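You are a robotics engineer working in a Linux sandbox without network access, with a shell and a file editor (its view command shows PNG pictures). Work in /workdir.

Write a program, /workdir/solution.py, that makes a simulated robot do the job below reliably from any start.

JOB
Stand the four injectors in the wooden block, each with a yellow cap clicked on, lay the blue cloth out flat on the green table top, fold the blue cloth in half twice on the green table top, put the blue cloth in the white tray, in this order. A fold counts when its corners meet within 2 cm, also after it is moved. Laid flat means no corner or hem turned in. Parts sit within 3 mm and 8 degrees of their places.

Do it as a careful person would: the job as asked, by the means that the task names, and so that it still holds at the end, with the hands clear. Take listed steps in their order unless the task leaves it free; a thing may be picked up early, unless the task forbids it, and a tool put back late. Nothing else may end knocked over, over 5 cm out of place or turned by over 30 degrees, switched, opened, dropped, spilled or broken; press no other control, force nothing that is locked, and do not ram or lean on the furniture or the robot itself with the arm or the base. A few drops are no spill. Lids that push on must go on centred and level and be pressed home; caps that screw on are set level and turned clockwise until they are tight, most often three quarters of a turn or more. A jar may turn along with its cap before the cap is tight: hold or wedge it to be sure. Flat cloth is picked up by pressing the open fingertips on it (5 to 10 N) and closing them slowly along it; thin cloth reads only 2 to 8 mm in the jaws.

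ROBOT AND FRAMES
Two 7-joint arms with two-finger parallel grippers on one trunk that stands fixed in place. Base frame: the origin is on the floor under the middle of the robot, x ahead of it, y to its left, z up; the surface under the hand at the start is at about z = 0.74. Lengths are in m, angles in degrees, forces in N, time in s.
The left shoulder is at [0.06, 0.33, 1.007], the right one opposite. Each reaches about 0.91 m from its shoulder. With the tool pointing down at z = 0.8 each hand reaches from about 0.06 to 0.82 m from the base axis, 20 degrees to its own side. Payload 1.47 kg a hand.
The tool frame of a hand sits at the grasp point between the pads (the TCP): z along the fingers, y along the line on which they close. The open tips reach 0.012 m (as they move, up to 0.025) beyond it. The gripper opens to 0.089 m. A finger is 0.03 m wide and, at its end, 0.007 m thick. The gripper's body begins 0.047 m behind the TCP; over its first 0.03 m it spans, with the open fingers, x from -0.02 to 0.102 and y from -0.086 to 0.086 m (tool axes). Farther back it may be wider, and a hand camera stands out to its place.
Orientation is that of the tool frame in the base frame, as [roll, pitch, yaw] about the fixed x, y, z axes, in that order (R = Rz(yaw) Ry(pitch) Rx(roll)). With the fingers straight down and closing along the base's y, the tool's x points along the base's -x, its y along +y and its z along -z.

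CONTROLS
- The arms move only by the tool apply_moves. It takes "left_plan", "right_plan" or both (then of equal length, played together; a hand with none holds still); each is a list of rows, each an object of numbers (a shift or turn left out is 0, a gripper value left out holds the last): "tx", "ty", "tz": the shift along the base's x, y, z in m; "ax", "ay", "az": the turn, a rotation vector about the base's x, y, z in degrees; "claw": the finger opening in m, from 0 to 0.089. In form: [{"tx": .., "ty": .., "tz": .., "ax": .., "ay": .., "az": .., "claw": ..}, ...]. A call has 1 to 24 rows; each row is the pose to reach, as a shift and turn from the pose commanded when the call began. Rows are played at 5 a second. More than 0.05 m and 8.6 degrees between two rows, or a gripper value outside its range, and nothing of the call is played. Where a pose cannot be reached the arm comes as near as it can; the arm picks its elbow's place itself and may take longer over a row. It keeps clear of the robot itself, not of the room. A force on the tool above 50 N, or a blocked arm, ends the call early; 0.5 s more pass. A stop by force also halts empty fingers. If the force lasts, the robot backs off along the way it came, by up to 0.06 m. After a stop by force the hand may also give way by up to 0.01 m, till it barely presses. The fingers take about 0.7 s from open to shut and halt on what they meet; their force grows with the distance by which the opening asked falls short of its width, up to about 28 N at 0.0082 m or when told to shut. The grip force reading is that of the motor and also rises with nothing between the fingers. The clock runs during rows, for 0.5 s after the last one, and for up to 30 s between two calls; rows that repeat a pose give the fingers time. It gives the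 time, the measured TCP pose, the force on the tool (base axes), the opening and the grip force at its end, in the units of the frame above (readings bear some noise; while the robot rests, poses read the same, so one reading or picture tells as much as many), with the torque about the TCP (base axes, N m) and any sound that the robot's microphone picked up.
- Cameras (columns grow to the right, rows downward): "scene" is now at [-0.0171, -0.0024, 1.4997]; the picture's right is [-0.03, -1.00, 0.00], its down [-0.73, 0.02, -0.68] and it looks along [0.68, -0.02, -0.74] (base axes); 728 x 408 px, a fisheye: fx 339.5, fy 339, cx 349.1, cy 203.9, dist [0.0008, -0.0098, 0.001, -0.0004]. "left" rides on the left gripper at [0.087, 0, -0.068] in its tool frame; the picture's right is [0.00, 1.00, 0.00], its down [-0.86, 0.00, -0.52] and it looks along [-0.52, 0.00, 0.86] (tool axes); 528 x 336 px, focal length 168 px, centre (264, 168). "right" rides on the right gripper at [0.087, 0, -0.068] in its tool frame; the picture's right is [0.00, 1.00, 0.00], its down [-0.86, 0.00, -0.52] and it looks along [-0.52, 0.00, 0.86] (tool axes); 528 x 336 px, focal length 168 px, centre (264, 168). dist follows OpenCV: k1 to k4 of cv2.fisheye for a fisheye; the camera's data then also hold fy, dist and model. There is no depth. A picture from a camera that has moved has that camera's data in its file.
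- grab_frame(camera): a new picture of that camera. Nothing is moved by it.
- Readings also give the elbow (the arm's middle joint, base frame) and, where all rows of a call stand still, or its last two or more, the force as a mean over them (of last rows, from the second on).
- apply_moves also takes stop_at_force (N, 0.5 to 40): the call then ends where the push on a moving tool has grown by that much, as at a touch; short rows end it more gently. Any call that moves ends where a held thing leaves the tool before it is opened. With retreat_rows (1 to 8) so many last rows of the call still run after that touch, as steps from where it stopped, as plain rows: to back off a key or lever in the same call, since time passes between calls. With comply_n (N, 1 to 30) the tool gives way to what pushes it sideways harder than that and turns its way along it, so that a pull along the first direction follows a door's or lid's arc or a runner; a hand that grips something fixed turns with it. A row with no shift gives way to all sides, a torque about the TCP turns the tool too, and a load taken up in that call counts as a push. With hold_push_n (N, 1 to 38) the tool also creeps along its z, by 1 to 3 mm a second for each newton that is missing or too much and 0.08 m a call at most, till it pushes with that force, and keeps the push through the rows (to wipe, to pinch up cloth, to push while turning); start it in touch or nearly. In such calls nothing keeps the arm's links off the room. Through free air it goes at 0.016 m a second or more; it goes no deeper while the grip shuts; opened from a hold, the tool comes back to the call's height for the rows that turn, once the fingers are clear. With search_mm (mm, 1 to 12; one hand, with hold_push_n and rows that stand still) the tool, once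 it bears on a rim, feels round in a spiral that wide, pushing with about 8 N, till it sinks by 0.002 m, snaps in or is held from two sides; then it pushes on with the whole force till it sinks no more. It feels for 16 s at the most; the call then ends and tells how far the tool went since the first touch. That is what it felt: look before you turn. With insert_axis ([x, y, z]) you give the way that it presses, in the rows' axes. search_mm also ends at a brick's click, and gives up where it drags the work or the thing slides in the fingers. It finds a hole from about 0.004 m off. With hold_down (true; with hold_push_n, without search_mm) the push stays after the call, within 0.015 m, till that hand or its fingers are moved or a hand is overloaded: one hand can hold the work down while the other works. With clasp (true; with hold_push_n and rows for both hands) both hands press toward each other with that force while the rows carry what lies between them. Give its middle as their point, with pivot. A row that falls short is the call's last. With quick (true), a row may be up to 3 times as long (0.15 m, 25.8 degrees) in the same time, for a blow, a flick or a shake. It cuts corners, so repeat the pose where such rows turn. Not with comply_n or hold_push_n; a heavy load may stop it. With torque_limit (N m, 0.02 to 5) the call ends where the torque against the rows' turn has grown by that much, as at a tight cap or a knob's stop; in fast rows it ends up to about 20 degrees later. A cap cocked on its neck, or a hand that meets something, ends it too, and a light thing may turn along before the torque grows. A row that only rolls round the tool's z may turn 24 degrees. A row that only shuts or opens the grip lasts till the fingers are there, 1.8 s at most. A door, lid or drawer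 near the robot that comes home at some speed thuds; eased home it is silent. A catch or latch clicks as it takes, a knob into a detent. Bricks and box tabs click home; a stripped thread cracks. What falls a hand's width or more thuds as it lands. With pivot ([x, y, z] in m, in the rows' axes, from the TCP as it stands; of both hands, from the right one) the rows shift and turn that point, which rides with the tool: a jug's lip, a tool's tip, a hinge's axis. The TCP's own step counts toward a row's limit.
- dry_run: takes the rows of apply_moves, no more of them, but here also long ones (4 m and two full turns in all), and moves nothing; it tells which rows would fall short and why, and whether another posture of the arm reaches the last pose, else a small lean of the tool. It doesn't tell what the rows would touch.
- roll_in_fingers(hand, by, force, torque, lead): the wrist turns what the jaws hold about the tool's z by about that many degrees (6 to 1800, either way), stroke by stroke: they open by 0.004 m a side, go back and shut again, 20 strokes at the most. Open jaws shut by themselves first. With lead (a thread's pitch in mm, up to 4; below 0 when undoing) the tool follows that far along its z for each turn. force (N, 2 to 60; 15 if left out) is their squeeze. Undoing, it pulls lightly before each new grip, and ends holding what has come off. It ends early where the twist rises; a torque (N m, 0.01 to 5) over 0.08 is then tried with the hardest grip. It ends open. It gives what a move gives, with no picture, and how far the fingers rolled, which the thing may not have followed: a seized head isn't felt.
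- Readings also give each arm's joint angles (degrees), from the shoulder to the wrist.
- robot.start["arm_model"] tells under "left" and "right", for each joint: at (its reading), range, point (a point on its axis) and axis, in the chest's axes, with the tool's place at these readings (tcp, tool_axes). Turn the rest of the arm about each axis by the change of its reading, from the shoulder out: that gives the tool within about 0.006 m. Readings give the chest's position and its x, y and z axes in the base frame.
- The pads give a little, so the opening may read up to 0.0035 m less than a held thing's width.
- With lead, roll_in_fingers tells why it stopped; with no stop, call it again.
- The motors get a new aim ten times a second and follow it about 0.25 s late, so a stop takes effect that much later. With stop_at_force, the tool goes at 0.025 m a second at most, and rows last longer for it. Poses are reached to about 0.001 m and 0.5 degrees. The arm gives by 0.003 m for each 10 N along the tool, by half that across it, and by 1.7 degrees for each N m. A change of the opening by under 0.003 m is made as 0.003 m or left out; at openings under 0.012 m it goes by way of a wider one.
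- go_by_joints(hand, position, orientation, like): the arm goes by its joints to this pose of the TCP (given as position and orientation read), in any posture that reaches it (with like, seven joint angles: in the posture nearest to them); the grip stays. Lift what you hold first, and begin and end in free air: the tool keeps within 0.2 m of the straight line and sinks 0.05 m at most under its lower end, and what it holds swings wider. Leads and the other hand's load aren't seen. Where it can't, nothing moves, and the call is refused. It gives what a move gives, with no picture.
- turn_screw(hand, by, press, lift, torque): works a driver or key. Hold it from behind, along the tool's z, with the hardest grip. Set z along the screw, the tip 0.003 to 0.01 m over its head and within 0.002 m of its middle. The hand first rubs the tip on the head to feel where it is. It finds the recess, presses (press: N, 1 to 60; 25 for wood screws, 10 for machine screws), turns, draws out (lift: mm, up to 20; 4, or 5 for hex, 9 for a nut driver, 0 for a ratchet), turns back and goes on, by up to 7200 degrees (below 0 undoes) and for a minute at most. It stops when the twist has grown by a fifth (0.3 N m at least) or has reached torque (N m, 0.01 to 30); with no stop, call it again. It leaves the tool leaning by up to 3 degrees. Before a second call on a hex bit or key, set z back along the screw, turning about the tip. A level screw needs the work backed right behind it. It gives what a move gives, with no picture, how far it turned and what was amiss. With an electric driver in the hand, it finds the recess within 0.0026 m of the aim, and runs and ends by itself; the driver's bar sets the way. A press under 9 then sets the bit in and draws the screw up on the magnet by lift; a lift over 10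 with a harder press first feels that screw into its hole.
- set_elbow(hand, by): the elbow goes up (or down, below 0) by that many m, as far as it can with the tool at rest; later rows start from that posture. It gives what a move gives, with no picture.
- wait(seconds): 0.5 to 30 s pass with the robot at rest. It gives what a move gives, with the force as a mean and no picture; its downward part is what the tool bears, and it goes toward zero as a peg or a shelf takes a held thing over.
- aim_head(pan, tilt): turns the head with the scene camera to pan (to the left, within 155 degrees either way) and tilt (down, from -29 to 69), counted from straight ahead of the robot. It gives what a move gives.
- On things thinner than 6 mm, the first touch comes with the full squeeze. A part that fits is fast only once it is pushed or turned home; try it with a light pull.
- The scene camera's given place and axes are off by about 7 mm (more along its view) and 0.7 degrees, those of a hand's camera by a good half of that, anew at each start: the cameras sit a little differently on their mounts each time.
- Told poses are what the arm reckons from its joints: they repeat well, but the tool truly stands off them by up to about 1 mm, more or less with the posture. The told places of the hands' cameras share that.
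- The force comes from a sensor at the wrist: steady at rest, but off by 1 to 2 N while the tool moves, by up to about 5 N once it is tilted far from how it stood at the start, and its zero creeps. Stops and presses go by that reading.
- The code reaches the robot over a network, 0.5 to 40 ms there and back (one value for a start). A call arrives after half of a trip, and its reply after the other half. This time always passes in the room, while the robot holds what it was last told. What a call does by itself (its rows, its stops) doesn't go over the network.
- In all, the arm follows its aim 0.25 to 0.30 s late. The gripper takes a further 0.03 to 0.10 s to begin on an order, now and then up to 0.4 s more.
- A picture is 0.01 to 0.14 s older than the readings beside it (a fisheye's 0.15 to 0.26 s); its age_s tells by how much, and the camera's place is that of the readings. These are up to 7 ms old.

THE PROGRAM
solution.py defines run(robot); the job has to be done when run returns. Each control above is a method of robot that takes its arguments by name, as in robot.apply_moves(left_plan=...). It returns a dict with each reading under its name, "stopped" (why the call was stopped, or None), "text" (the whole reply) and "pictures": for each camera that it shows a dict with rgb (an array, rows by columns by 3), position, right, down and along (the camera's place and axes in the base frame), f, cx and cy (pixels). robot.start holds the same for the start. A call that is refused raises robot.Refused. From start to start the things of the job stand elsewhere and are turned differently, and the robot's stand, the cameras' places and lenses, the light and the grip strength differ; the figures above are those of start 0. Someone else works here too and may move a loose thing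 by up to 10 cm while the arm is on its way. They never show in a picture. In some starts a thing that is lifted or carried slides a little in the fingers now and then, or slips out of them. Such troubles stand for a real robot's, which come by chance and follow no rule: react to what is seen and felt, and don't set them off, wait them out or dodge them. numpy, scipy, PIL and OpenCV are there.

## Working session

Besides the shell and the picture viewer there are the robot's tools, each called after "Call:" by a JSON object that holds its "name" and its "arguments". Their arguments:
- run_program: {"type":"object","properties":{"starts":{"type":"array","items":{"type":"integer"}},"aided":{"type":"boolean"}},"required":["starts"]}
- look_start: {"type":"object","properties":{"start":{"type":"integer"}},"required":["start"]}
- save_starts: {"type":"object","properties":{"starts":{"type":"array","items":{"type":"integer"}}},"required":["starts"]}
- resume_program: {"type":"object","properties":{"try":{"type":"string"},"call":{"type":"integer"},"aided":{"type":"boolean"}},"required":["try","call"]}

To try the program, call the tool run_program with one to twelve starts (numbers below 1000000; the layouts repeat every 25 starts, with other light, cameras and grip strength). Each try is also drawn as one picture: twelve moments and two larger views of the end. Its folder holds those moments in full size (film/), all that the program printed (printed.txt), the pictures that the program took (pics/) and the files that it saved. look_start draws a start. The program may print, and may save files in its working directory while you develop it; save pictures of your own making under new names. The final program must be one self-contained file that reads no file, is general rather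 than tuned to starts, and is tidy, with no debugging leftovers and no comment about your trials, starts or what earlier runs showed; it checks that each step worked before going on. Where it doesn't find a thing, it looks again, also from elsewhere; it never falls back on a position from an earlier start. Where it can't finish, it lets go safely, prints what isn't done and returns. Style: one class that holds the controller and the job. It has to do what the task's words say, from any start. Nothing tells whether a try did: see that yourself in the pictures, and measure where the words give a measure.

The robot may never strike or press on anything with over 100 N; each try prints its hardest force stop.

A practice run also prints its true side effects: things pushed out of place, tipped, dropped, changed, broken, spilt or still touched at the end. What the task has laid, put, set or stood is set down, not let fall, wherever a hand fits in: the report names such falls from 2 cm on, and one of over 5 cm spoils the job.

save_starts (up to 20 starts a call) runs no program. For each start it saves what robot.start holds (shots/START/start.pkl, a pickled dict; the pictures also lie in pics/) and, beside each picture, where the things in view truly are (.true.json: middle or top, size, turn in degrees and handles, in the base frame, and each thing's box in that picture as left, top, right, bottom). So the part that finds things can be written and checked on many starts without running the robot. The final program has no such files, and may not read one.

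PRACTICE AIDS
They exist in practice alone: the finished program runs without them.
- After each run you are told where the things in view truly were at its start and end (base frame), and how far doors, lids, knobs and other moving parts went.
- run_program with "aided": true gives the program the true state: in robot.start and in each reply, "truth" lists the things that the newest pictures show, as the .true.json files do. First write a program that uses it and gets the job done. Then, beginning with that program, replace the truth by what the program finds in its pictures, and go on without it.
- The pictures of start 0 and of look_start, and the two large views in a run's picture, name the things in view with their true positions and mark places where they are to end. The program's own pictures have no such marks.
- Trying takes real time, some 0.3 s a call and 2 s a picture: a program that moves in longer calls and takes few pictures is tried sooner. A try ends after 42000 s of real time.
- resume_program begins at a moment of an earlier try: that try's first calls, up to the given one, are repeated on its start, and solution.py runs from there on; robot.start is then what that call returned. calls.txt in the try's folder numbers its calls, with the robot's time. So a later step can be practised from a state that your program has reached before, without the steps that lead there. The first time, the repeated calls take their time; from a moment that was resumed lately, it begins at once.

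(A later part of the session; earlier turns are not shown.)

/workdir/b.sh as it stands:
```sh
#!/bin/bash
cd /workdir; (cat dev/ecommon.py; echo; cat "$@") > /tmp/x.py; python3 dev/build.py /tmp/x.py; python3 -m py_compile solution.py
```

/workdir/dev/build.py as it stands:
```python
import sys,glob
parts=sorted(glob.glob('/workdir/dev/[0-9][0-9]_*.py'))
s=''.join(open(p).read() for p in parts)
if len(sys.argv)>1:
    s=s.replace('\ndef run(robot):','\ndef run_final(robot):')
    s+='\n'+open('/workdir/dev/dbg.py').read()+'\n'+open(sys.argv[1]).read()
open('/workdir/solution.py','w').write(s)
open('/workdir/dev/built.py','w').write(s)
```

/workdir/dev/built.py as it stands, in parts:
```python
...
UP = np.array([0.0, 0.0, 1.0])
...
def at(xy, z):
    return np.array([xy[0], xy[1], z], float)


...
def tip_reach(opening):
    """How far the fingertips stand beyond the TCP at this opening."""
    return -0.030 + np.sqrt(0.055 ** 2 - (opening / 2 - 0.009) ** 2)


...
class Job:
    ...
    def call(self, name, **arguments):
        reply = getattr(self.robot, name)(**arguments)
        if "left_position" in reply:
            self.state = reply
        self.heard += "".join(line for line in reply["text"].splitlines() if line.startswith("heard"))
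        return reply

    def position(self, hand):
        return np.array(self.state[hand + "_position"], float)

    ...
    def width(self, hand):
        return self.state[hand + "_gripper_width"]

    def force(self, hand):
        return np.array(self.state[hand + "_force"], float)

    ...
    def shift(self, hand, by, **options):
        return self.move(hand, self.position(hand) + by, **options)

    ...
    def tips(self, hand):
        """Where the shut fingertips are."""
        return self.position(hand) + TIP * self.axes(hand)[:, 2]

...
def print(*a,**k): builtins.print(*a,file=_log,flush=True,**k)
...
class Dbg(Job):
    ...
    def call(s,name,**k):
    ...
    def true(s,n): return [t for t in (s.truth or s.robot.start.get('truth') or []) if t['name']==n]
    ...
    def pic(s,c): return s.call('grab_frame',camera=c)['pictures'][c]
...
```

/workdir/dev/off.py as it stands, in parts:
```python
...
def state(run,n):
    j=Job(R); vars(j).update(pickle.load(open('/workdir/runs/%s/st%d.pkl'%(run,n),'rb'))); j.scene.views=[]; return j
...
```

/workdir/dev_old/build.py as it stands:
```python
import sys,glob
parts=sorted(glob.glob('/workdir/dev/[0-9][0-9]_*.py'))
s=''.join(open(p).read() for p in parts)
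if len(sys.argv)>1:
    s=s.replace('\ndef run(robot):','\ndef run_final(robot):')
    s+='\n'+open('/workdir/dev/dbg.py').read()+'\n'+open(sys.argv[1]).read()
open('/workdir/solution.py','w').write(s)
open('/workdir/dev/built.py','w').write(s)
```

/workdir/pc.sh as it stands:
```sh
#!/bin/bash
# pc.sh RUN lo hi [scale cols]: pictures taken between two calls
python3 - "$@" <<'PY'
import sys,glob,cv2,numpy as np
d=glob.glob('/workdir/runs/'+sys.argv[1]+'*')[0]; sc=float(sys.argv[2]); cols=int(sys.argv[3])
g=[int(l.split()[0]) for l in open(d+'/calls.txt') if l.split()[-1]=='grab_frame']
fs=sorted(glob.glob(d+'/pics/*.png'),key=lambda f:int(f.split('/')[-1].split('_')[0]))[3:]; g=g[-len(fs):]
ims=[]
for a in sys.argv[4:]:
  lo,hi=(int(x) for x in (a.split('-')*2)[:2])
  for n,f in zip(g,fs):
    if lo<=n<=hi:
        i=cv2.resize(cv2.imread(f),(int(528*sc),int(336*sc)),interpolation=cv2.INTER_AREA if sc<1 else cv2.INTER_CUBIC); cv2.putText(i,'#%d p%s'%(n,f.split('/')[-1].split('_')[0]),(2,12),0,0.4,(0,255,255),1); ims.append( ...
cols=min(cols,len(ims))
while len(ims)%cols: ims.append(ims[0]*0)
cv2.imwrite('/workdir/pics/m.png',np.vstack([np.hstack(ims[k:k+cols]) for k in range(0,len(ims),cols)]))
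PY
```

View /workdir/pics/m.png

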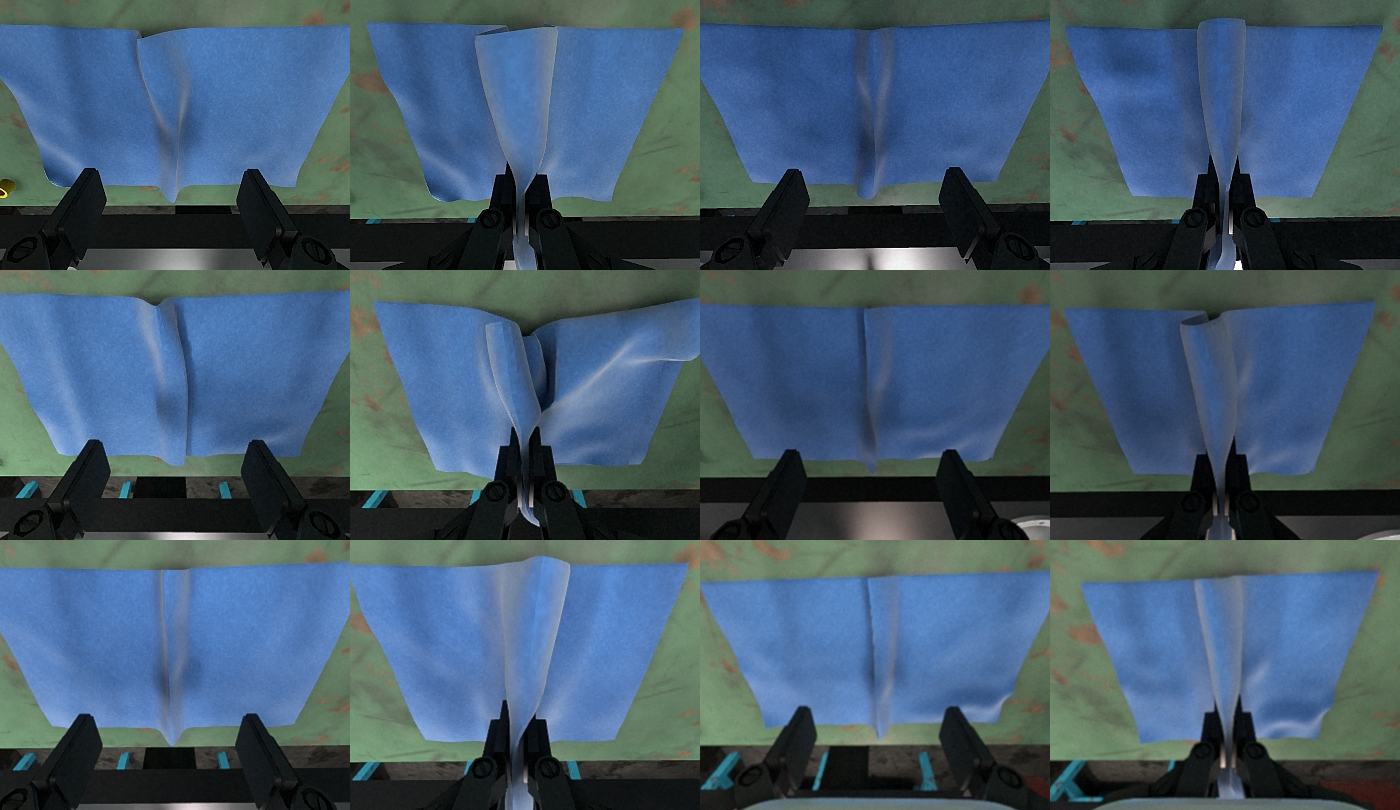

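```bash
cd /workdir && cat > dev/e48.py <<'E'
FROM=eval(open('/workdir/q.txt').read())
def K(j,tag):
    j.call('wait',seconds=0.5); j.pic('left'); t=j.true('blue cloth'); k=np.array(t[0]['own_corners']); ref=at(j.tips('left'),.74)
    print('> %-4s'%(tag),*['(%d,%d,%d)'%tuple(((p-ref)*1000).round()) for p in k],'w%.1f'%(j.width('left')*1000),'z',round((j.position('left')[2]-tip_reach(j.width('left'))-.74)*1000,1),j.force('left'),j.state['left_grasp_force'],t[0]['top_z'],j.state['clock'])
def run(robot):
    j=Dbg(robot); K(j,'start'); start=j.width('left')
    ws=[w for w in np.arange(start-0.007,0.0035,-0.007) if w>0.0125]
    R=lambda ws:[dict(tx=0.0002*(-1)**i,ty=0.0,claw=float(w)) for i,w in enumerate(ws)]
    for part in PARTS(ws):
        j.call('apply_moves',left_plan=R(part),hold_push_n=9); K(j,'c')
    j.shift("left", UP * 0.04, step=0.01); K(j,'up')
PARTS=lambda ws:[ws+[0]*4]
E
./b.sh dev/e48.py
```

```text
(no output)
```

Call:
{"name": "resume_program", "arguments": {"try": "115_start251", "call": 202, "aided": true}}

```text
start 251: the program ran to its end; ended at 421 s after 8 calls; force stops 0; side effects: wiper is still touched; picture: runs/116_start251/film.png
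truly, at the start (base frame, m): tested injector middle [0.57, 0.344, 0.802], turned -90.0 degrees; tested injector middle [0.57, 0.298, 0.802], turned -90.0 degrees; tested injector middle [0.57, 0.252, 0.802], turned -90.0 degrees; tested injector middle [0.57, 0.206, 0.802], turned -90.0 degrees; yellow dust cap middle [0.528, 0.278, 0.759], turned -95.0 degrees; yellow dust cap middle [0.529, 0.33, 0.759], turned 143.0 degrees; yellow dust cap middle [0.407, 0.355, 0.759], turned 63.0 degrees; blue cloth middle [0.413, -0.366, 0.757], its own corners [[0.519, -0.292, 0.741], [0.479, -0.402, 0.741], [0.343, -0.378, 0.741], [0.331, -0.284, 0.741]], 29% lying open; green table top top [0.67, 0.09, 0.74], turned -90.0 degrees; cloth tray top [0.74, 0.275, 0.744], turned -90.0 degrees; carrying block middle [0.472, 0.275, 0.777], turned -90.0 degrees; injector board middle [0.48, 0.275, 0.77], turned -90.0 degrees; orange t-shirt middle [0.463, 0.555, 0.783], its own corners (two of the hem, then the upper outer ends) [[0.344, 0.555, 0.749], [0.502, 0.571, 0.745], [0.364, 0.44, 0.756], [0.385, 0.636, 0.749]], the middle of its top edge [0.591, 0.484, 0.746], 14% lying open; laundry tray middle [0.47, 0.547, 0.762], turned -90.0 degrees
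truly, at the end (base frame, m): tested injector middle [0.57, 0.344, 0.802], turned -90.0 degrees; tested injector middle [0.57, 0.298, 0.802], turned -90.0 degrees; tested injector middle [0.57, 0.252, 0.802], turned -90.0 degrees; tested injector middle [0.57, 0.206, 0.802], turned -90.0 degrees; blue cloth middle [0.441, -0.074, 0.762], its own corners [[0.367, -0.174, 0.741], [0.367, -0.171, 0.745], [0.351, -0.002, 0.749], [0.363, 0.024, 0.741]], 32% lying open; green table top top [0.67, 0.09, 0.74], turned -90.0 degrees; red peg middle [0.685, -0.255, 0.746], turned -4.0 degrees; yellow peg middle [0.685, -0.305, 0.746], turned 5.0 degrees; carrying block middle [0.472, 0.275, 0.777], turned -90.0 degrees; injector board middle [0.48, 0.275, 0.77], turned -90.0 degrees; peg tin middle [0.795, -0.275, 0.755], turned 0.0 degrees
```

```bash
cd /workdir; cat runs/116*/log.txt | cut -c1-200; ./pc.sh 116 0.7 4 200-220
```

```text
> start (-67,-145,1) (-66,-142,5) (-68,139,12) (-73,143,1) w84.0 z 1.9 [-0.9  1.8  7.6] 2.9 0.762 412.0
> c    (-68,-110,1) (-68,-106,5) (-83,86,9) (-75,108,1) w4.9 z 2.2 [-0.2  0.3  8.8] 16.6 0.784 417.6
> up   (-70,-100,1) (-70,-97,5) (-86,72,9) (-74,98,1) w3.8 z 35.8 [-0.1  0.3 -0.4] 27.7 0.811 420.5Traceback (most recent call last):
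  File "<stdin>", line 12, in <module>
ZeroDivisionError: integer modulo by zero
```

View /workdir/pics/m.png

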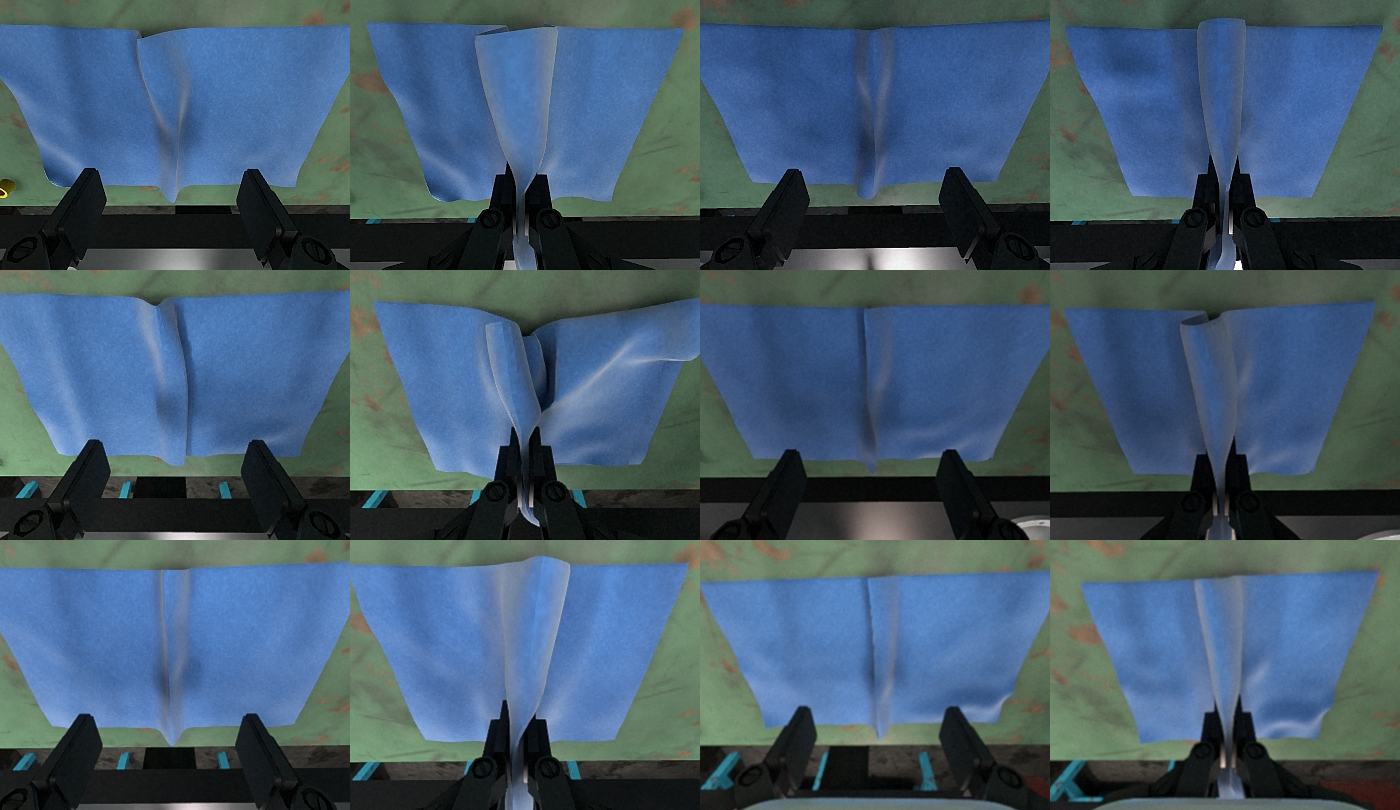

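```bash
cd /workdir && sed -i 's/^PARTS=.*/PARTS=lambda ws:[ws[:3],ws[3:6],ws[6:8],ws[8:],[0]*4]/' dev/e48.py && ./b.sh dev/e48.py; cat > last.sh <<'E'
#!/bin/bash
# last.sh scale cols RUN...: all left pictures of short runs
python3 - "$@" <<'PY'
import sys,glob,cv2,numpy as np
sc=float(sys.argv[1]); cols=int(sys.argv[2]); ims=[]
for r in sys.argv[3:]:
  for f in sorted(glob.glob('/workdir/runs/%s*/pics/*_left.png'%r))[1:]: ims.append(cv2.resize(cv2.imread(f)[30:320,40:490],None,fx=sc,fy=sc,interpolation=cv2.INTER_AREA))
while len(ims)%cols: ims.append(ims[0]*0)
cv2.imwrite('/workdir/pics/m.png',np.vstack([np.hstack(ims[k:k+cols]) for k in range(0,len(ims),cols)]))
PY
E
chmod +x last.sh
```

```text
(no output)
```

Call:
{"name": "resume_program", "arguments": {"try": "115_start251", "call": 202, "aided": true}}

```text
start 251: the program ran to its end; ended at 433 s after 20 calls; force stops 0; side effects: wiper is still touched; picture: runs/117_start251/film.png
truly, at the start (base frame, m): tested injector middle [0.57, 0.344, 0.802], turned -90.0 degrees; tested injector middle [0.57, 0.298, 0.802], turned -90.0 degrees; tested injector middle [0.57, 0.252, 0.802], turned -90.0 degrees; tested injector middle [0.57, 0.206, 0.802], turned -90.0 degrees; yellow dust cap middle [0.528, 0.278, 0.759], turned -95.0 degrees; yellow dust cap middle [0.529, 0.33, 0.759], turned 143.0 degrees; yellow dust cap middle [0.407, 0.355, 0.759], turned 63.0 degrees; blue cloth middle [0.413, -0.366, 0.757], its own corners [[0.519, -0.292, 0.741], [0.479, -0.402, 0.741], [0.343, -0.378, 0.741], [0.331, -0.284, 0.741]], 29% lying open; green table top top [0.67, 0.09, 0.74], turned -90.0 degrees; cloth tray top [0.74, 0.275, 0.744], turned -90.0 degrees; carrying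 block middle [0.472, 0.275, 0.777], turned -90.0 degrees; injector board middle [0.48, 0.275, 0.77], turned -90.0 degrees; orange t-shirt middle [0.463, 0.555, 0.783], its own corners (two of the hem, then the upper outer ends) [[0.344, 0.555, 0.749], [0.502, 0.571, 0.745], [0.364, 0.44, 0.756], [0.385, 0.636, 0.749]], the middle of its top edge [0.591, 0.484, 0.746], 14% lying open; laundry tray middle [0.47, 0.547, 0.762], turned -90.0 degrees
truly, at the end (base frame, m): tested injector middle [0.57, 0.344, 0.802], turned -90.0 degrees; tested injector middle [0.57, 0.298, 0.802], turned -90.0 degrees; tested injector middle [0.57, 0.252, 0.802], turned -90.0 degrees; tested injector middle [0.57, 0.206, 0.802], turned -90.0 degrees; blue cloth middle [0.439, -0.072, 0.76], its own corners [[0.368, -0.175, 0.741], [0.368, -0.172, 0.745], [0.34, -0.012, 0.746], [0.353, 0.026, 0.741]], 34% lying open; green table top top [0.67, 0.09, 0.74], turned -90.0 degrees; red peg middle [0.685, -0.255, 0.746], turned -4.0 degrees; yellow peg middle [0.685, -0.305, 0.746], turned 5.0 degrees; carrying block middle [0.472, 0.275, 0.777], turned -90.0 degrees; injector board middle [0.48, 0.275, 0.77], turned -90.0 degrees; peg tin middle [0.795, -0.275, 0.755], turned 0.0 degrees
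```

```bash
cd /workdir; cat runs/117*/log.txt | cut -c1-200; ./last.sh 0.65 5 116 117
```

```text
> start (-67,-145,1) (-66,-142,5) (-68,139,12) (-73,143,1) w84.0 z 1.9 [-0.9  1.8  7.6] 2.9 0.762 412.0
> c    (-65,-136,1) (-65,-132,5) (-68,128,12) (-73,132,1) w61.2 z 2.0 [ 0.7  0.5 11.6] 3.5 0.771 414.4
> c    (-65,-126,1) (-65,-122,5) (-68,117,12) (-73,121,1) w40.9 z 2.2 [ 0.4  1.5 10.2] 1.9 0.774 417.3
> c    (-66,-118,1) (-66,-114,5) (-69,110,11) (-73,114,1) w26.9 z 1.9 [-0.3  0.6  9.1] 0.6 0.772 420.3
> c    (-68,-112,1) (-67,-108,5) (-64,107,12) (-69,110,1) w12.3 z 1.9 [-0.2  0.6  8.8] 4.2 0.776 422.6
> c    (-67,-112,1) (-66,-108,5) (-70,99,11) (-69,110,1) w5.9 z 1.9 [-0.1  0.5  8.4] 11.3 0.784 429.8
> up   (-69,-100,1) (-69,-97,5) (-97,63,6) (-84,101,1) w3.8 z 36.3 [-0.1  0.2 -0.3] 27.9 0.812 432.7
```

View /workdir/pics/m.png

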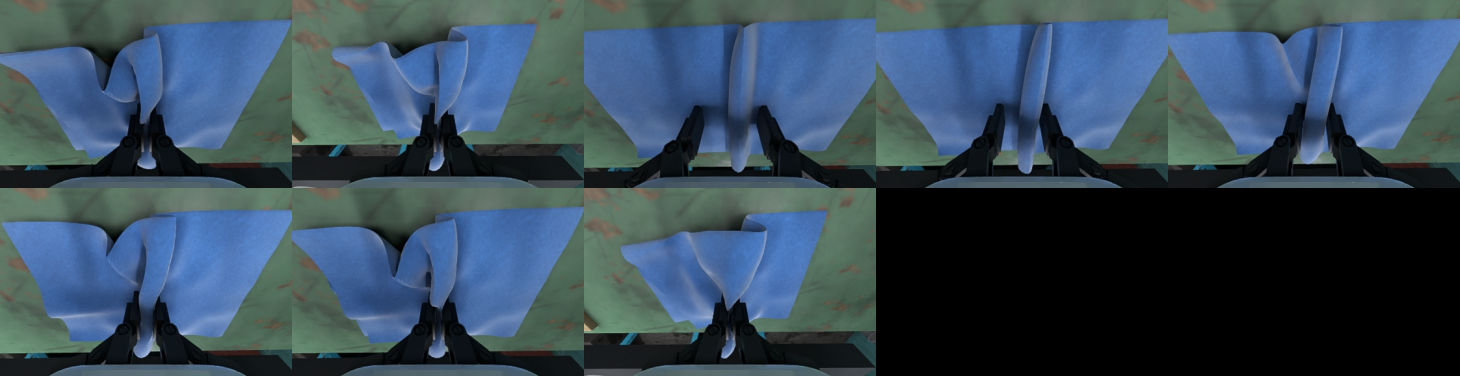

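```bash
cd /workdir && wc -l dev/0*.py dev/1*.py && cat dev/15_folding.py
```

```text
   103 dev/00_head.py
   119 dev/02_pictures.py
   100 dev/03_shapes.py
   348 dev/04_finding.py
   131 dev/05_planning.py
   100 dev/06_cloth.py
   228 dev/10_motion.py
   167 dev/11_looking.py
   166 dev/12_handling.py
   237 dev/13_injectors.py
   310 dev/14_cloth.py
   199 dev/15_folding.py
  2208 total

    # ------------------------------------------------------------------ folding the cloth

    def first_fold(self, cloth):
        """Lift the cloth by the middles of two sides and draw it down doubled, with the crease ahead."""
        end = self.spot + [0.015, 0, 0]
        left, right = (edge_of(cloth, 1) + edge_of(cloth, -1)) / 2
        along = unit(right - left)
        self.facing, headings = dict.fromkeys(HANDS, 0), dict.fromkeys(HANDS, -90)
        if self.pinch({"left": (left + along * 0.018, bearing(along)), "right": (right - along * 0.018, bearing(along))}):
            half = apart(*map(self.tips, HANDS)) / 2
            self.lift(HANDS, UP * 0.08)
            brink = -inside_by(self.scene.edges, end)
            path = [(brink - 0.03, 0.19), (brink - 0.03, 0.1), (-0.1, 0.065), (-0.04, 0.025), (0, 0.011)]
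            if self.carry({hand: [end + [x, SIDE[hand] * half, z] for x, z in path] for hand in HANDS}, headings, 0.025, -22):
                self.let_go(*HANDS, opening=0.022)
        self.release()

    def measure_strip(self, spot, across):
        """Look at the doubled cloth from close above a spot; give its middle and its length along the line through that spot."""
        view, line = self.view("left"), np.linspace(0.07, 0.19, 240)[:, None] * across
        starts = at(spot, self.scene.table + 0.003) + np.linspace(-0.02, 0.02, 9)[:, None, None] * np.cross(across, UP)
        left, right = (0.07 + 0.12 * (sample(view.maps["cloth"], project(view, starts + line * side)) > 0.5).mean() for side in (1, -1))
        return spot + across * (left - right) / 2, left + right

    def take_middle(self, spot, across):
        """Crease the middle of the doubled cloth, and gather it in steps into a loop taller than the pads, whose neck they grip."""
        def pose(opening, above=0.0):
            place, axes = self.pinch_pose("left", spot + across * 0.0007, bearing(across) - 90, opening, [0])[1]
            return place + UP * above, axes

        if not self.travel("left", pose(OPEN, 0.06), OPEN):
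            return False
        for stage in range(8):
            spot, length = self.measure_strip(spot, across)
            opening, goal = (length - 0.205, 0.0) if stage else (0.04, 0.028)
            if opening > OPEN + 0.007:
                opening, goal = opening - 0.037, 0.038
            opening = min(opening, OPEN)
            if opening < 0.04 or not self.move("left", *pose(opening), claw=opening, step=0.012):
                break
            self.slide_fingers(["left"], 9, goal)
            if not goal:
                self.shift("left", UP * 0.04, step=0.01)
                if DEBUG: middle, rest = self.measure_strip(self.tips("left"), across)
                if DEBUG: print('  #%d loop' % self.n, stage, 'op %.1f w %.1f asym %.1f rest %.0f' % (opening * 1000, self.width("left") * 1000, 2000 * (middle - self.tips("left")) @ across, rest * 1000))
                if 0.003 < self.width("left") < 0.0095:
                    return True
                self.shift("left", -UP * 0.035, step=0.01)
                self.slide_fingers(["left"], 9, opening)
            self.move("left", *pose(self.width("left"), 0.006), claw=min(self.width("left") + 0.006, OPEN), step=0.01)
            self.move("left", *pose(OPEN, 0.06), claw=OPEN, step=0.012)
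        return False

    def second_fold(self, cloth):
        """Lift the doubled cloth by its middle and draw it down doubled again, with the crease to the left."""
        corners, ends = edge_of(cloth, -1), edge_of(cloth, 1)
        self.park("right")
        if self.take_middle(0.57 * corners.mean(axis=0) + 0.43 * ends.mean(axis=0), unit(corners[0] - corners[1] + ends[0] - ends[1])):
            ahead = np.clip(0.48 - self.spot[0], -0.06, 0.03)
            shape = (-0.22, 0.12, 0), (-0.22, 0.109, 0), (-0.152, 0.083, 22), (-0.114, 0.058, 36), (-0.076, 0.022, 45), (-0.046, 0.01, 45), (0, 0.009, 45)
            paths = [[self.leaning("left", self.spot + [ahead, end + y, z], trailing(0, -roll), TIP, 40) for y, z, roll in shape]
                     for end in np.arange(0.06, -0.05, -0.02)]
            self.lift(["left"], UP * 0.11)
            if self.has_cloth("left"):
                self.follow({"left": min(paths, key=lambda path: max(self.awkwardness("left", path[-1:], 0.0), 1.5))}, step=0.022)
        self.release()

    def fold_twice(self, cloth):
        """Fold the flat cloth and measure it after each fold; give the cloth as it then lies."""
        self.first_fold(cloth)
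        cloth = self.see_cloth()
        if DEBUG: print('  mis1 %.4f' % misfold(cloth, (CLOTH / 2, CLOTH)))
        if misfold(cloth, (CLOTH / 2, CLOTH)) < 0.012:
            self.second_fold(cloth)
            cloth = self.see_cloth()
        if DEBUG: print('  mis2 %.4f' % misfold(cloth, (CLOTH / 2, CLOTH / 2)))
        return cloth

    # ------------------------------------------------------------------ the tray

    def see_tray(self, cloth):
        """Look at the tray and at the cloth anew with the left hand's camera."""
        tray = self.scene.boxes["tray"]
        targets = tray.top + lattice((-0.14, 0, 0.14), (-0.14, 0, 0.14), [0])
        views = [self.watch("left", tray.top + [-0.15, side, 0.3], targets, attitude(0, -30)) for side in (0.05, -0.1)]
        self.follow_box(views, "tray", 0.12)
        return self.scene.boxes["tray"], self.see_cloth("left", (find_cloth(views, self.scene) or cloth).middle)

    def way_into_tray(self):
        """The points that lead over the tray's right rim, none farther out than need be, and the pitch that reaches the last."""
        tray = self.scene.boxes["tray"]
        points = [at(tray.top, self.scene.table) + tray.turn @ [-0.021, y, z] for y, z in ((-0.19, 0.04), (-0.13, 0.05), (-0.03, 0.05), (0.02, 0.016))]
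        shoulder = self.chest + self.models["left"].point[0]
        reach = max(apart(points[-1], shoulder), 0.72)
        points = [point - heading(self.azimuth("left", point)) * max(apart(point, shoulder) - reach, 0) for point in points]
        for pitch in range(0, -40, -3):
            axes = attitude(tray.yaw, pitch)
            if within_reach(self.posture("left", points[-1] - TIP * axes[:, 2], axes), 45):
                break
        return points, pitch

    def draw_in(self, crease, outward):
        """Pinch up all layers beside the crease, draw the cloth over the tray's rim and spread it out inside."""
        tray, opening, (points, pitch) = self.scene.boxes["tray"], 0.068, self.way_into_tray()
        spot = crease + outward * (0.004 - opening / 2) + np.cross(UP, outward) * 0.011
        if self.pinch({"left": (spot, bearing(outward) - 90, range(pitch, -45, -6))}, opening, tries=1, widths=(0.0035, 0.02), still=-outward):
            axes = spin(UP * np.radians(tray.yaw + 90 - bearing(outward))) @ self.axes("left")
            ahead = [point for point in points[:-1] if (point - spot) @ tray.turn[:, 1] > 0.03] + points[-1:]
            self.follow({"left": [self.position("left") + outward * 0.025 + UP * 0.005,
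                                  *(self.leaning("left", point, axes, TIP, 30) for point in ahead)]}, step=0.018)
            if self.has_cloth("left") and apart(self.tips("left"), points[-1]) < 0.02:
                self.slide_fingers(["left"], 6, opening + 0.006, -tray.turn[:, 1])
            self.let_go("left", opening=max(self.width("left"), 0.03))

    def even_corners(self, cloth):
        """Carrying draws the top layer back: pin the lower layers at their rim with one fingertip, and push it there with the other."""
        outward, options = crease_of(cloth)[1], []
        ahead, opening = np.cross(outward, UP), 0.038
        for inset in (0.017, 0.027, 0.037):
            start = min(cloth.corners, key=lambda corner: corner @ (outward + ahead)) + ahead * inset + outward * 0.05
            spot = start + outward * (0.006 + opening / 2 - extent(cloth, start, -outward))
            cost, pose = self.pinch_pose("left", spot, bearing(ahead), opening)
            options.append((cost + 50 * inset, pose))
        cost, (place, axes) = min(options, key=lambda option: option[0])
        rolled = spin(ahead * np.radians(7)) @ axes
        if cost < 5 and self.come_down({"left": (place + TIP * (axes - rolled)[:, 2] + UP * 0.012, rolled)}, opening):
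            self.slide_fingers(["left"], 7, 0.022, -outward)
            self.shift("left", UP * 0.06, step=0.01)

    def put_in_tray(self, cloth):
        """Bring the folded cloth into the tray, taking it anew where it slips; tell whether it lies there folded."""
        self.park("right")
        evened = False
        for _ in range(9):
            tray, cloth = self.see_tray(cloth)
            crease, outward = crease_of(cloth)
            spare = (tray.half - np.abs((cloth.outline - tray.top) @ tray.turn))[:, :2].min(axis=1)
            over = (tray.half - np.abs((crease - tray.top) @ tray.turn))[:2].min()
            if DEBUG: print('  tray spare %.3f %.3f over %.3f mis %.4f' % (spare.min(), spare.max(), over, misfold(cloth, (CLOTH / 2, CLOTH / 2))), tray.top, tray.yaw)
            inside = spare.min() > (-0.003 if evened else 0.003)
            if not is_folded(cloth, 0.02 if inside else 0.045):
                return False
            if inside and evened:
                return True
            evened = inside
            if inside:
                self.even_corners(cloth)
            elif -0.025 < over < 0.075:
                start, (first, *_, last) = crease - outward * 0.125, self.way_into_tray()[0]
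                self.drag({"left": (start, start + unit(at(first - last, 0)) * (0.05 + over))})
            else:
                self.draw_in(crease, outward)
        return False

    def put_away_cloth(self):
        """Spread, fold and put away the cloth, beginning anew where a fold comes out askew."""
        self.scene.heaps = []
        self.park("left")
        self.choose_spot()
        folded = False
        for _ in range(6):
            self.steps_done = 1
            cloth = self.spread_cloth(folded)
            self.steps_done = 2
            cloth = self.fold_twice(cloth)
            if is_folded(cloth, 0.011):
                self.steps_done = 3
                if self.put_in_tray(cloth):
                    return
                self.park("left")
            folded = cloth.share < 0.7
        raise Trouble("the blue cloth does not stay folded with its corners together")

    # ------------------------------------------------------------------ the job

    def withdraw(self):
        """Set down what a hand still holds, put back what was slid aside, and take both hands clear."""
        for hand in HANDS:
            if 0.0008 < self.width(hand) < 0.027:
                self.move(hand, at(self.position(hand), self.scene.table + 0.03), step=0.005, stop_at_force=4)
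                self.let_go(hand, opening=0.036)
        self.slide_back()
        self.part_arms()

    def do(self):
        try:
            self.set_up()
            self.stand_injectors()
            self.put_away_cloth()
            print("Done: " + "; ".join(STEPS) + ".")
        except Exception as trouble:
            if DEBUG: import traceback; print(traceback.format_exc())
            print(f"Stopped, as {trouble}. Not done: " + "; ".join(STEPS[self.steps_done:]) + ".")
        self.withdraw()


def run(robot):
    Job(robot).do()
```

```bash
cd /workdir && cat dev/e48.py; cat dev/e46.py; cat dev/build.py; cat b.sh; cat dev/dbg.py; cat h.sh; cat last.sh
```

```text
FROM=eval(open('/workdir/q.txt').read())
def K(j,tag):
    j.call('wait',seconds=0.5); j.pic('left'); t=j.true('blue cloth'); k=np.array(t[0]['own_corners']); ref=at(j.tips('left'),.74)
    print('> %-4s'%(tag),*['(%d,%d,%d)'%tuple(((p-ref)*1000).round()) for p in k],'w%.1f'%(j.width('left')*1000),'z',round((j.position('left')[2]-tip_reach(j.width('left'))-.74)*1000,1),j.force('left'),j.state['left_grasp_force'],t[0]['top_z'],j.state['clock'])
def run(robot):
    j=Dbg(robot); K(j,'start'); start=j.width('left')
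    ws=[w for w in np.arange(start-0.007,0.0035,-0.007) if w>0.0125]
    R=lambda ws:[dict(tx=0.0002*(-1)**i,ty=0.0,claw=float(w)) for i,w in enumerate(ws)]
    for part in PARTS(ws):
        j.call('apply_moves',left_plan=R(part),hold_push_n=9); K(j,'c')
    j.shift("left", UP * 0.04, step=0.01); K(j,'up')
PARTS=lambda ws:[ws[:3],ws[3:6],ws[6:8],ws[8:],[0]*4]
FROM=eval(open('/workdir/q.txt').read())
def K(j,tag):
    j.pic('left'); t=j.true('blue cloth')
    if t:
        k=np.array(t[0]['own_corners']); 
        if not hasattr(j,'order'): j.order=np.argsort(k[:,2])
        k=k[j.order]; tip=j.tips('left')
        print('>#%d %-8s S%.0f d'%(j.n,tag,spread(k)*1000),((k[:,1]-k[1:3,1].mean())*1000).round(),'z',((k[:,2]-.74)*1000).round(),'tip',((tip-k[1:3].mean(0))*1000).round(),'w',j.width('left'),'top',t[0]['top_z'])
def side(j,c,name):
    cr,out=crease_of(c); m=c.middle
    v=j.watch('left',m+[-0.17,0.02,0.11],m+lattice((-.08,.08),(-.09,.09),[0]),attitude(0,-45))
    cv2.imwrite(name,np.clip(v.rgb*1.3,0,255).astype(np.uint8)[...,::-1])

def nudge(self,cloth,opening=0.034,by=0.012,force=6,inset=0.008,roll=6):
    _,outward=crease_of(cloth); ahead=np.cross(outward,UP)
    corner=min(cloth.corners,key=lambda k:k@(outward+ahead))
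    start=corner+ahead*0.02+outward*0.05
    spot=start+outward*(inset+opening/2-extent(cloth,start,-outward))
    cost,(place,axes)=self.pinch_pose('left',spot,bearing(ahead),opening)
    tip=place+axes[:,2]*TIP; axes=spin(ahead*np.radians(roll))@axes; place=tip-axes[:,2]*TIP
    print('> nudge',cost,corner)
    if self.come_down({'left':(place+UP*0.012,axes)},opening):
        self.call("apply_moves", left_plan=[{}]*3, hold_push_n=force); K(self,'pressed')
        self.slide_fingers(['left'],force,opening-by,-outward); K(self,'closed')
        self.shift('left',UP*0.06,step=0.01); K(self,'up')
def run(robot):
    j=Dbg(robot); j.load('%s_start%d/st%d'%(FROM[START][0],START,FROM[START][1])); j.scene.views=[]
    try:
        c=j.see_cloth('left',j.scene.boxes['tray'].top); K(j,'start')
        nudge(j,c,inset=0.006); c=j.see_cloth('left',c.middle); nudge(j,c,inset=0.006,roll=10,force=10); c=j.see_cloth('left',c.middle); nudge(j,c,inset=-0.003,roll=12,by=0.018)
    except Exception:
        import traceback; print('>',traceback.format_exc())
import sys,glob
parts=sorted(glob.glob('/workdir/dev/[0-9][0-9]_*.py'))
s=''.join(open(p).read() for p in parts)
if len(sys.argv)>1:
    s=s.replace('\ndef run(robot):','\ndef run_final(robot):')
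    s+='\n'+open('/workdir/dev/dbg.py').read()+'\n'+open(sys.argv[1]).read()
open('/workdir/solution.py','w').write(s)
open('/workdir/dev/built.py','w').write(s)
#!/bin/bash
cd /workdir; (cat dev/ecommon.py; echo; cat "$@") > /tmp/x.py; python3 dev/build.py /tmp/x.py; python3 -m py_compile solution.py
import time, pickle, builtins, os
np.set_printoptions(precision=4,suppress=True,linewidth=200,legacy='1.25')
_log=open('log.txt','w')
def print(*a,**k): builtins.print(*a,file=_log,flush=True,**k)
START=int(os.getcwd().split('start')[-1]) if 'start' in os.getcwd() else 0
DEBUG=1; T0=time.time()
class Dbg(Job):
    truth=None; until=1e99; n=0; limit=900; dumps=0
    def call(s,name,**k):
        s.n+=1
        if s.n>s.limit or time.time()>s.until: raise RuntimeError('call limit')
        o=Job.call(s,name,**k)
        if o.get('truth'):
            s.truth=o['truth']
            for t in s.truth: s.seen[t['name'],tuple(t.get('centre',()))]=t
        if o.get('stopped') and not k.get('stop_at_force'): print('  #%d STOP'%s.n,name,o['stopped'])
        for line in o['text'].split('\n'):
            if line.strip() and line!='taken' and not line.startswith(('stopped in','left_','right_','clock','chest','head pan','left joints','right joints','truth','stops so far','hardest press')): print('  #%d TEXT'%s.n,line[:300])
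        return o
    def follow(s,paths,**k):
        ok=Job.follow(s,paths,**k)
        if not ok and not s.state.get('stopped') and max(np.linalg.norm(s.position(h)-(p[-1][0] if isinstance(p[-1],tuple) else p[-1])) for h,p in paths.items())>0.012:
            for h in paths: print('  #%d SHORT'%s.n,h,paths[h][-1][0],s.position(h),s.joints(h))
        return ok
    def true(s,n): return [t for t in (s.truth or s.robot.start.get('truth') or []) if t['name']==n]
    def survey(s):
        Job.survey(s); sc=s.scene; b=sc.boxes['board'].top
        T=[t for t in s.seen.values()] if s.truth else []
        I=lambda v:'(%s)'%','.join('%d'%round(x) for x in v)
        out=[]
        for t in sc.things:
            if t.seat[0]=='loose':
                e=''
                c=[x for x in T if t.kind in x['name'] and 'board' not in x['name']]
                if c:
                    x=min(c,key=lambda x:np.linalg.norm(t.place-x['centre'])); d=np.linalg.norm(t.place-x['centre'])
                    if 0.03>d>0.0045: e+='!err%d'%(d*1000)
                    if abs(np.degrees(np.arccos(np.clip(t.axis[2],-1,1)))-x['tilt'])>12 and d<0.03: e+='!tilt%d'%x['tilt']
                out.append(t.kind[0]+I((t.place-b)*1000)+('^' if t.axis[2]>.9 else 'v' if t.axis[2]<-.9 else '%d'%bearing(t.axis))+e)
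        print('#%d S%d blk%s%.0fm%.0f'%(s.n,len(sc.views),I((sc.boxes['block'].top-b)[:2]*1000),sc.boxes['block'].yaw,100*getattr(sc.boxes['block'],'match',0)),''.join(t.kind[0]+t.seat[0][0]+str(t.seat[1]) for t in sc.things if t.seat[0]!='loose'),*out)
        if s.dumps<getattr(s,'maxdumps',0) or len(sc.things)!=8 and s.dumps<3:
            s.dumps+=1; pickle.dump(dict(pics=[v.picture for v in sc.views],mount=s.mounts['left'],gain=s.gains['left'],truth=T,boxes=sc.boxes,edges=sc.edges,area=sc.area,heaps=sc.heaps,things=sc.things),open('survey%d.pkl'%s.n,'wb'))
        s.seen={}; s.save()
    def save(s):
        sc=Record(**{k:v for k,v in vars(s.scene).items() if k!='views'})
        pickle.dump(dict({k:v for k,v in vars(s).items() if k not in ('robot','state','scene','seen','truth','n','limit','cloth')},scene=sc),open('st%d.pkl'%s.n,'wb'))
    def load(s,f): vars(s).update(pickle.load(open('/workdir/runs/'+f+'.pkl','rb')))
    def take(s,p):
        A=lambda m:'(%d,%d,%d)'%tuple(Rotation.from_matrix(m@DOWN).as_euler('ZYX',degrees=True).round()); I=lambda v:'(%s)'%','.join('%d'%round(x*1000) for x in v); b=s.scene.boxes['board'].top
        print('  #%d TAKE'%s.n,p.thing.kind[0]+I(p.thing.place-b),'c%.1f'%p.cost,A(p.axes),'->',A(p.axes_there),I(p.goal.place-b),'E'*p.hold.endwise,I([p.hold.along,p.hold.local[0],p.hold.opening]))
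        return Job.take(s,p)
    def put_away_cloth(s):
        print('#%d INJ DONE %.0fs cpu %.0f real %.0f'%(s.n,s.state['clock'],time.process_time(),time.time()-T0)); Job.put_away_cloth(s)
    seen={}
    def pic(s,c): return s.call('grab_frame',camera=c)['pictures'][c]
    def see_cloth(s,*a,**k):
        c=Job.see_cloth(s,*a,**k); t=s.true('blue cloth'); I=lambda v:'(%s)'%','.join('%d'%round(x*1000) for x in v)
        print('#%d %.0fs CLOTH %.3f'%(s.n,s.state['clock'],c.share),*([t[0]['lies_open'],t[0]['top_z'],'S%.0f'%(1000*spread(np.array(t[0]['own_corners'])))]+[I(k-s.spot) for k in t[0]['own_corners']] if t else []))
        g=level_grid(s.spot,(0.25,0.3),0.002); im=from_above(c.views[-1],g)[0].clip(0,255).astype(np.uint8).copy(); P=lambda p:tuple(int(x) for x in ((np.array(p)-g[0,0])[1::-1]/0.002).round())
        for k,a in sharp_tips(c): cv2.circle(im,P(k),2,(255,255,0) if a<120 else (0,0,0),1)
        for k in (t[0]['own_corners'] if t else []): cv2.circle(im,P(k),1,(255,0,0),-1)
        cv2.imwrite('c%04d.png'%s.n,im[::-1,::-1,::-1]); s.outline=c.outline; s.save()
        return c
    def cl(s,tag='',cam='scene'):
        s.pic(cam)
        for c in s.true('blue cloth'):
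            print('#%d %.0f %s'%(s.n,s.state['clock'],tag),*['(%s)'%','.join('%d'%round(x*1000) for x in k-s.spot) for k in c['own_corners']],'w',s.width('left'),s.width('right'))
            return np.array(c['own_corners'])
def spread(k): return max(np.linalg.norm(a-b) for a in k for b in k)
def polar(j,tag,out,hand='right'):
    j.pic(hand); K=np.array(j.true('blue cloth')[0]['own_corners']); R=K-K.mean(0)
    print('#%d %s S%.0f lat'%(j.n,tag,spread(K)*1000),*(R@np.cross(UP,out)*1000).round().astype(int),'rad',*(R@out*1000).round().astype(int),'z',*((K[:,2]-.74)*1000).round().astype(int),'at',*((K.mean(0)-j.spot)[:2]*1000).round().astype(int)); return K
def closeup(j,tip,out,hand='right',name=None):
    v=j.watch(hand,at(tip,tip[2]+0.12),tip+lattice((-.04,.04),(-.04,.04),[0]),attitude(bearing(-out),-15))
    g=tip+(level_grid(np.zeros(3),0.06,0.0005))@spin([0,0,np.radians(bearing(-out))]).T-out*0.02
    im=from_above(v,g)[0]; cv2.imwrite('k%04d.png'%j.n,np.clip(im*(130/np.percentile(im,70)),0,255).astype(np.uint8)[::-1,::-1,::-1])
#!/bin/bash
python3 - "$@" <<'PY'
import sys,glob,re,numpy as np
for r in sys.argv[1:]:
  for d in sorted(glob.glob('/workdir/runs/%s*'%r)):
    out=[]; last=''
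    for l in open(d+'/log.txt'):
        l=l.strip()
        if 'CLOTH' in l:
            K=np.array([eval(x) for x in re.findall(r'\([-\d,]+\)',l)]); last=l.split()[0]
            if len(K)==4:
                K=K[np.argsort(K[:,2],kind='stable')]; last+=' '+re.search(r'S\d+',l)[0]; det=''.join('(%d,%d)'%tuple(k[:2]-K[0,:2]) for k in K[1:])
            else: det=''
        elif l.startswith('mis1'): out.append('\n  %s m1 %.0f'%(last.split()[0],float(l.split()[1])*1e3))
        elif l.startswith('mis2'): out.append('%s%s m2 %.0f'%(last.split()[-1],det,float(l.split()[1])*1e3))
        elif ' loop ' in l: out.append(re.sub(r'\.(?=[ \]])','',re.sub(' +',' ',l.split('loop')[1])))
        elif l.startswith('tray') and float(l.split()[5])>-0.1: out.append('| TRAY sp%.0f %s%s m %.0f'%(float(l.split()[2])*1e3,last.split()[-1],det,float(l.split()[7])*1e3))
        elif ' pinch ' in l and out and ('m2' in out[-1] or 'TRAY' in out[-1]) and "'right'" not in l: out.append('w'+l.split()[-1][:-2])
        elif re.search('DONE|Error|Trouble|Done|Stopped',l): out.append(l[:40])
    print(d.split('start')[-1],*out)
PY
#!/bin/bash
# last.sh scale cols RUN...: all left pictures of short runs
python3 - "$@" <<'PY'
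import sys,glob,cv2,numpy as np
sc=float(sys.argv[1]); cols=int(sys.argv[2]); ims=[]
for r in sys.argv[3:]:
  for f in sorted(glob.glob('/workdir/runs/%s*/pics/*_left.png'%r))[1:]: ims.append(cv2.resize(cv2.imread(f)[30:320,40:490],None,fx=sc,fy=sc,interpolation=cv2.INTER_AREA))
while len(ims)%cols: ims.append(ims[0]*0)
cv2.imwrite('/workdir/pics/m.png',np.vstack([np.hstack(ims[k:k+cols]) for k in range(0,len(ims),cols)]))
PY
```

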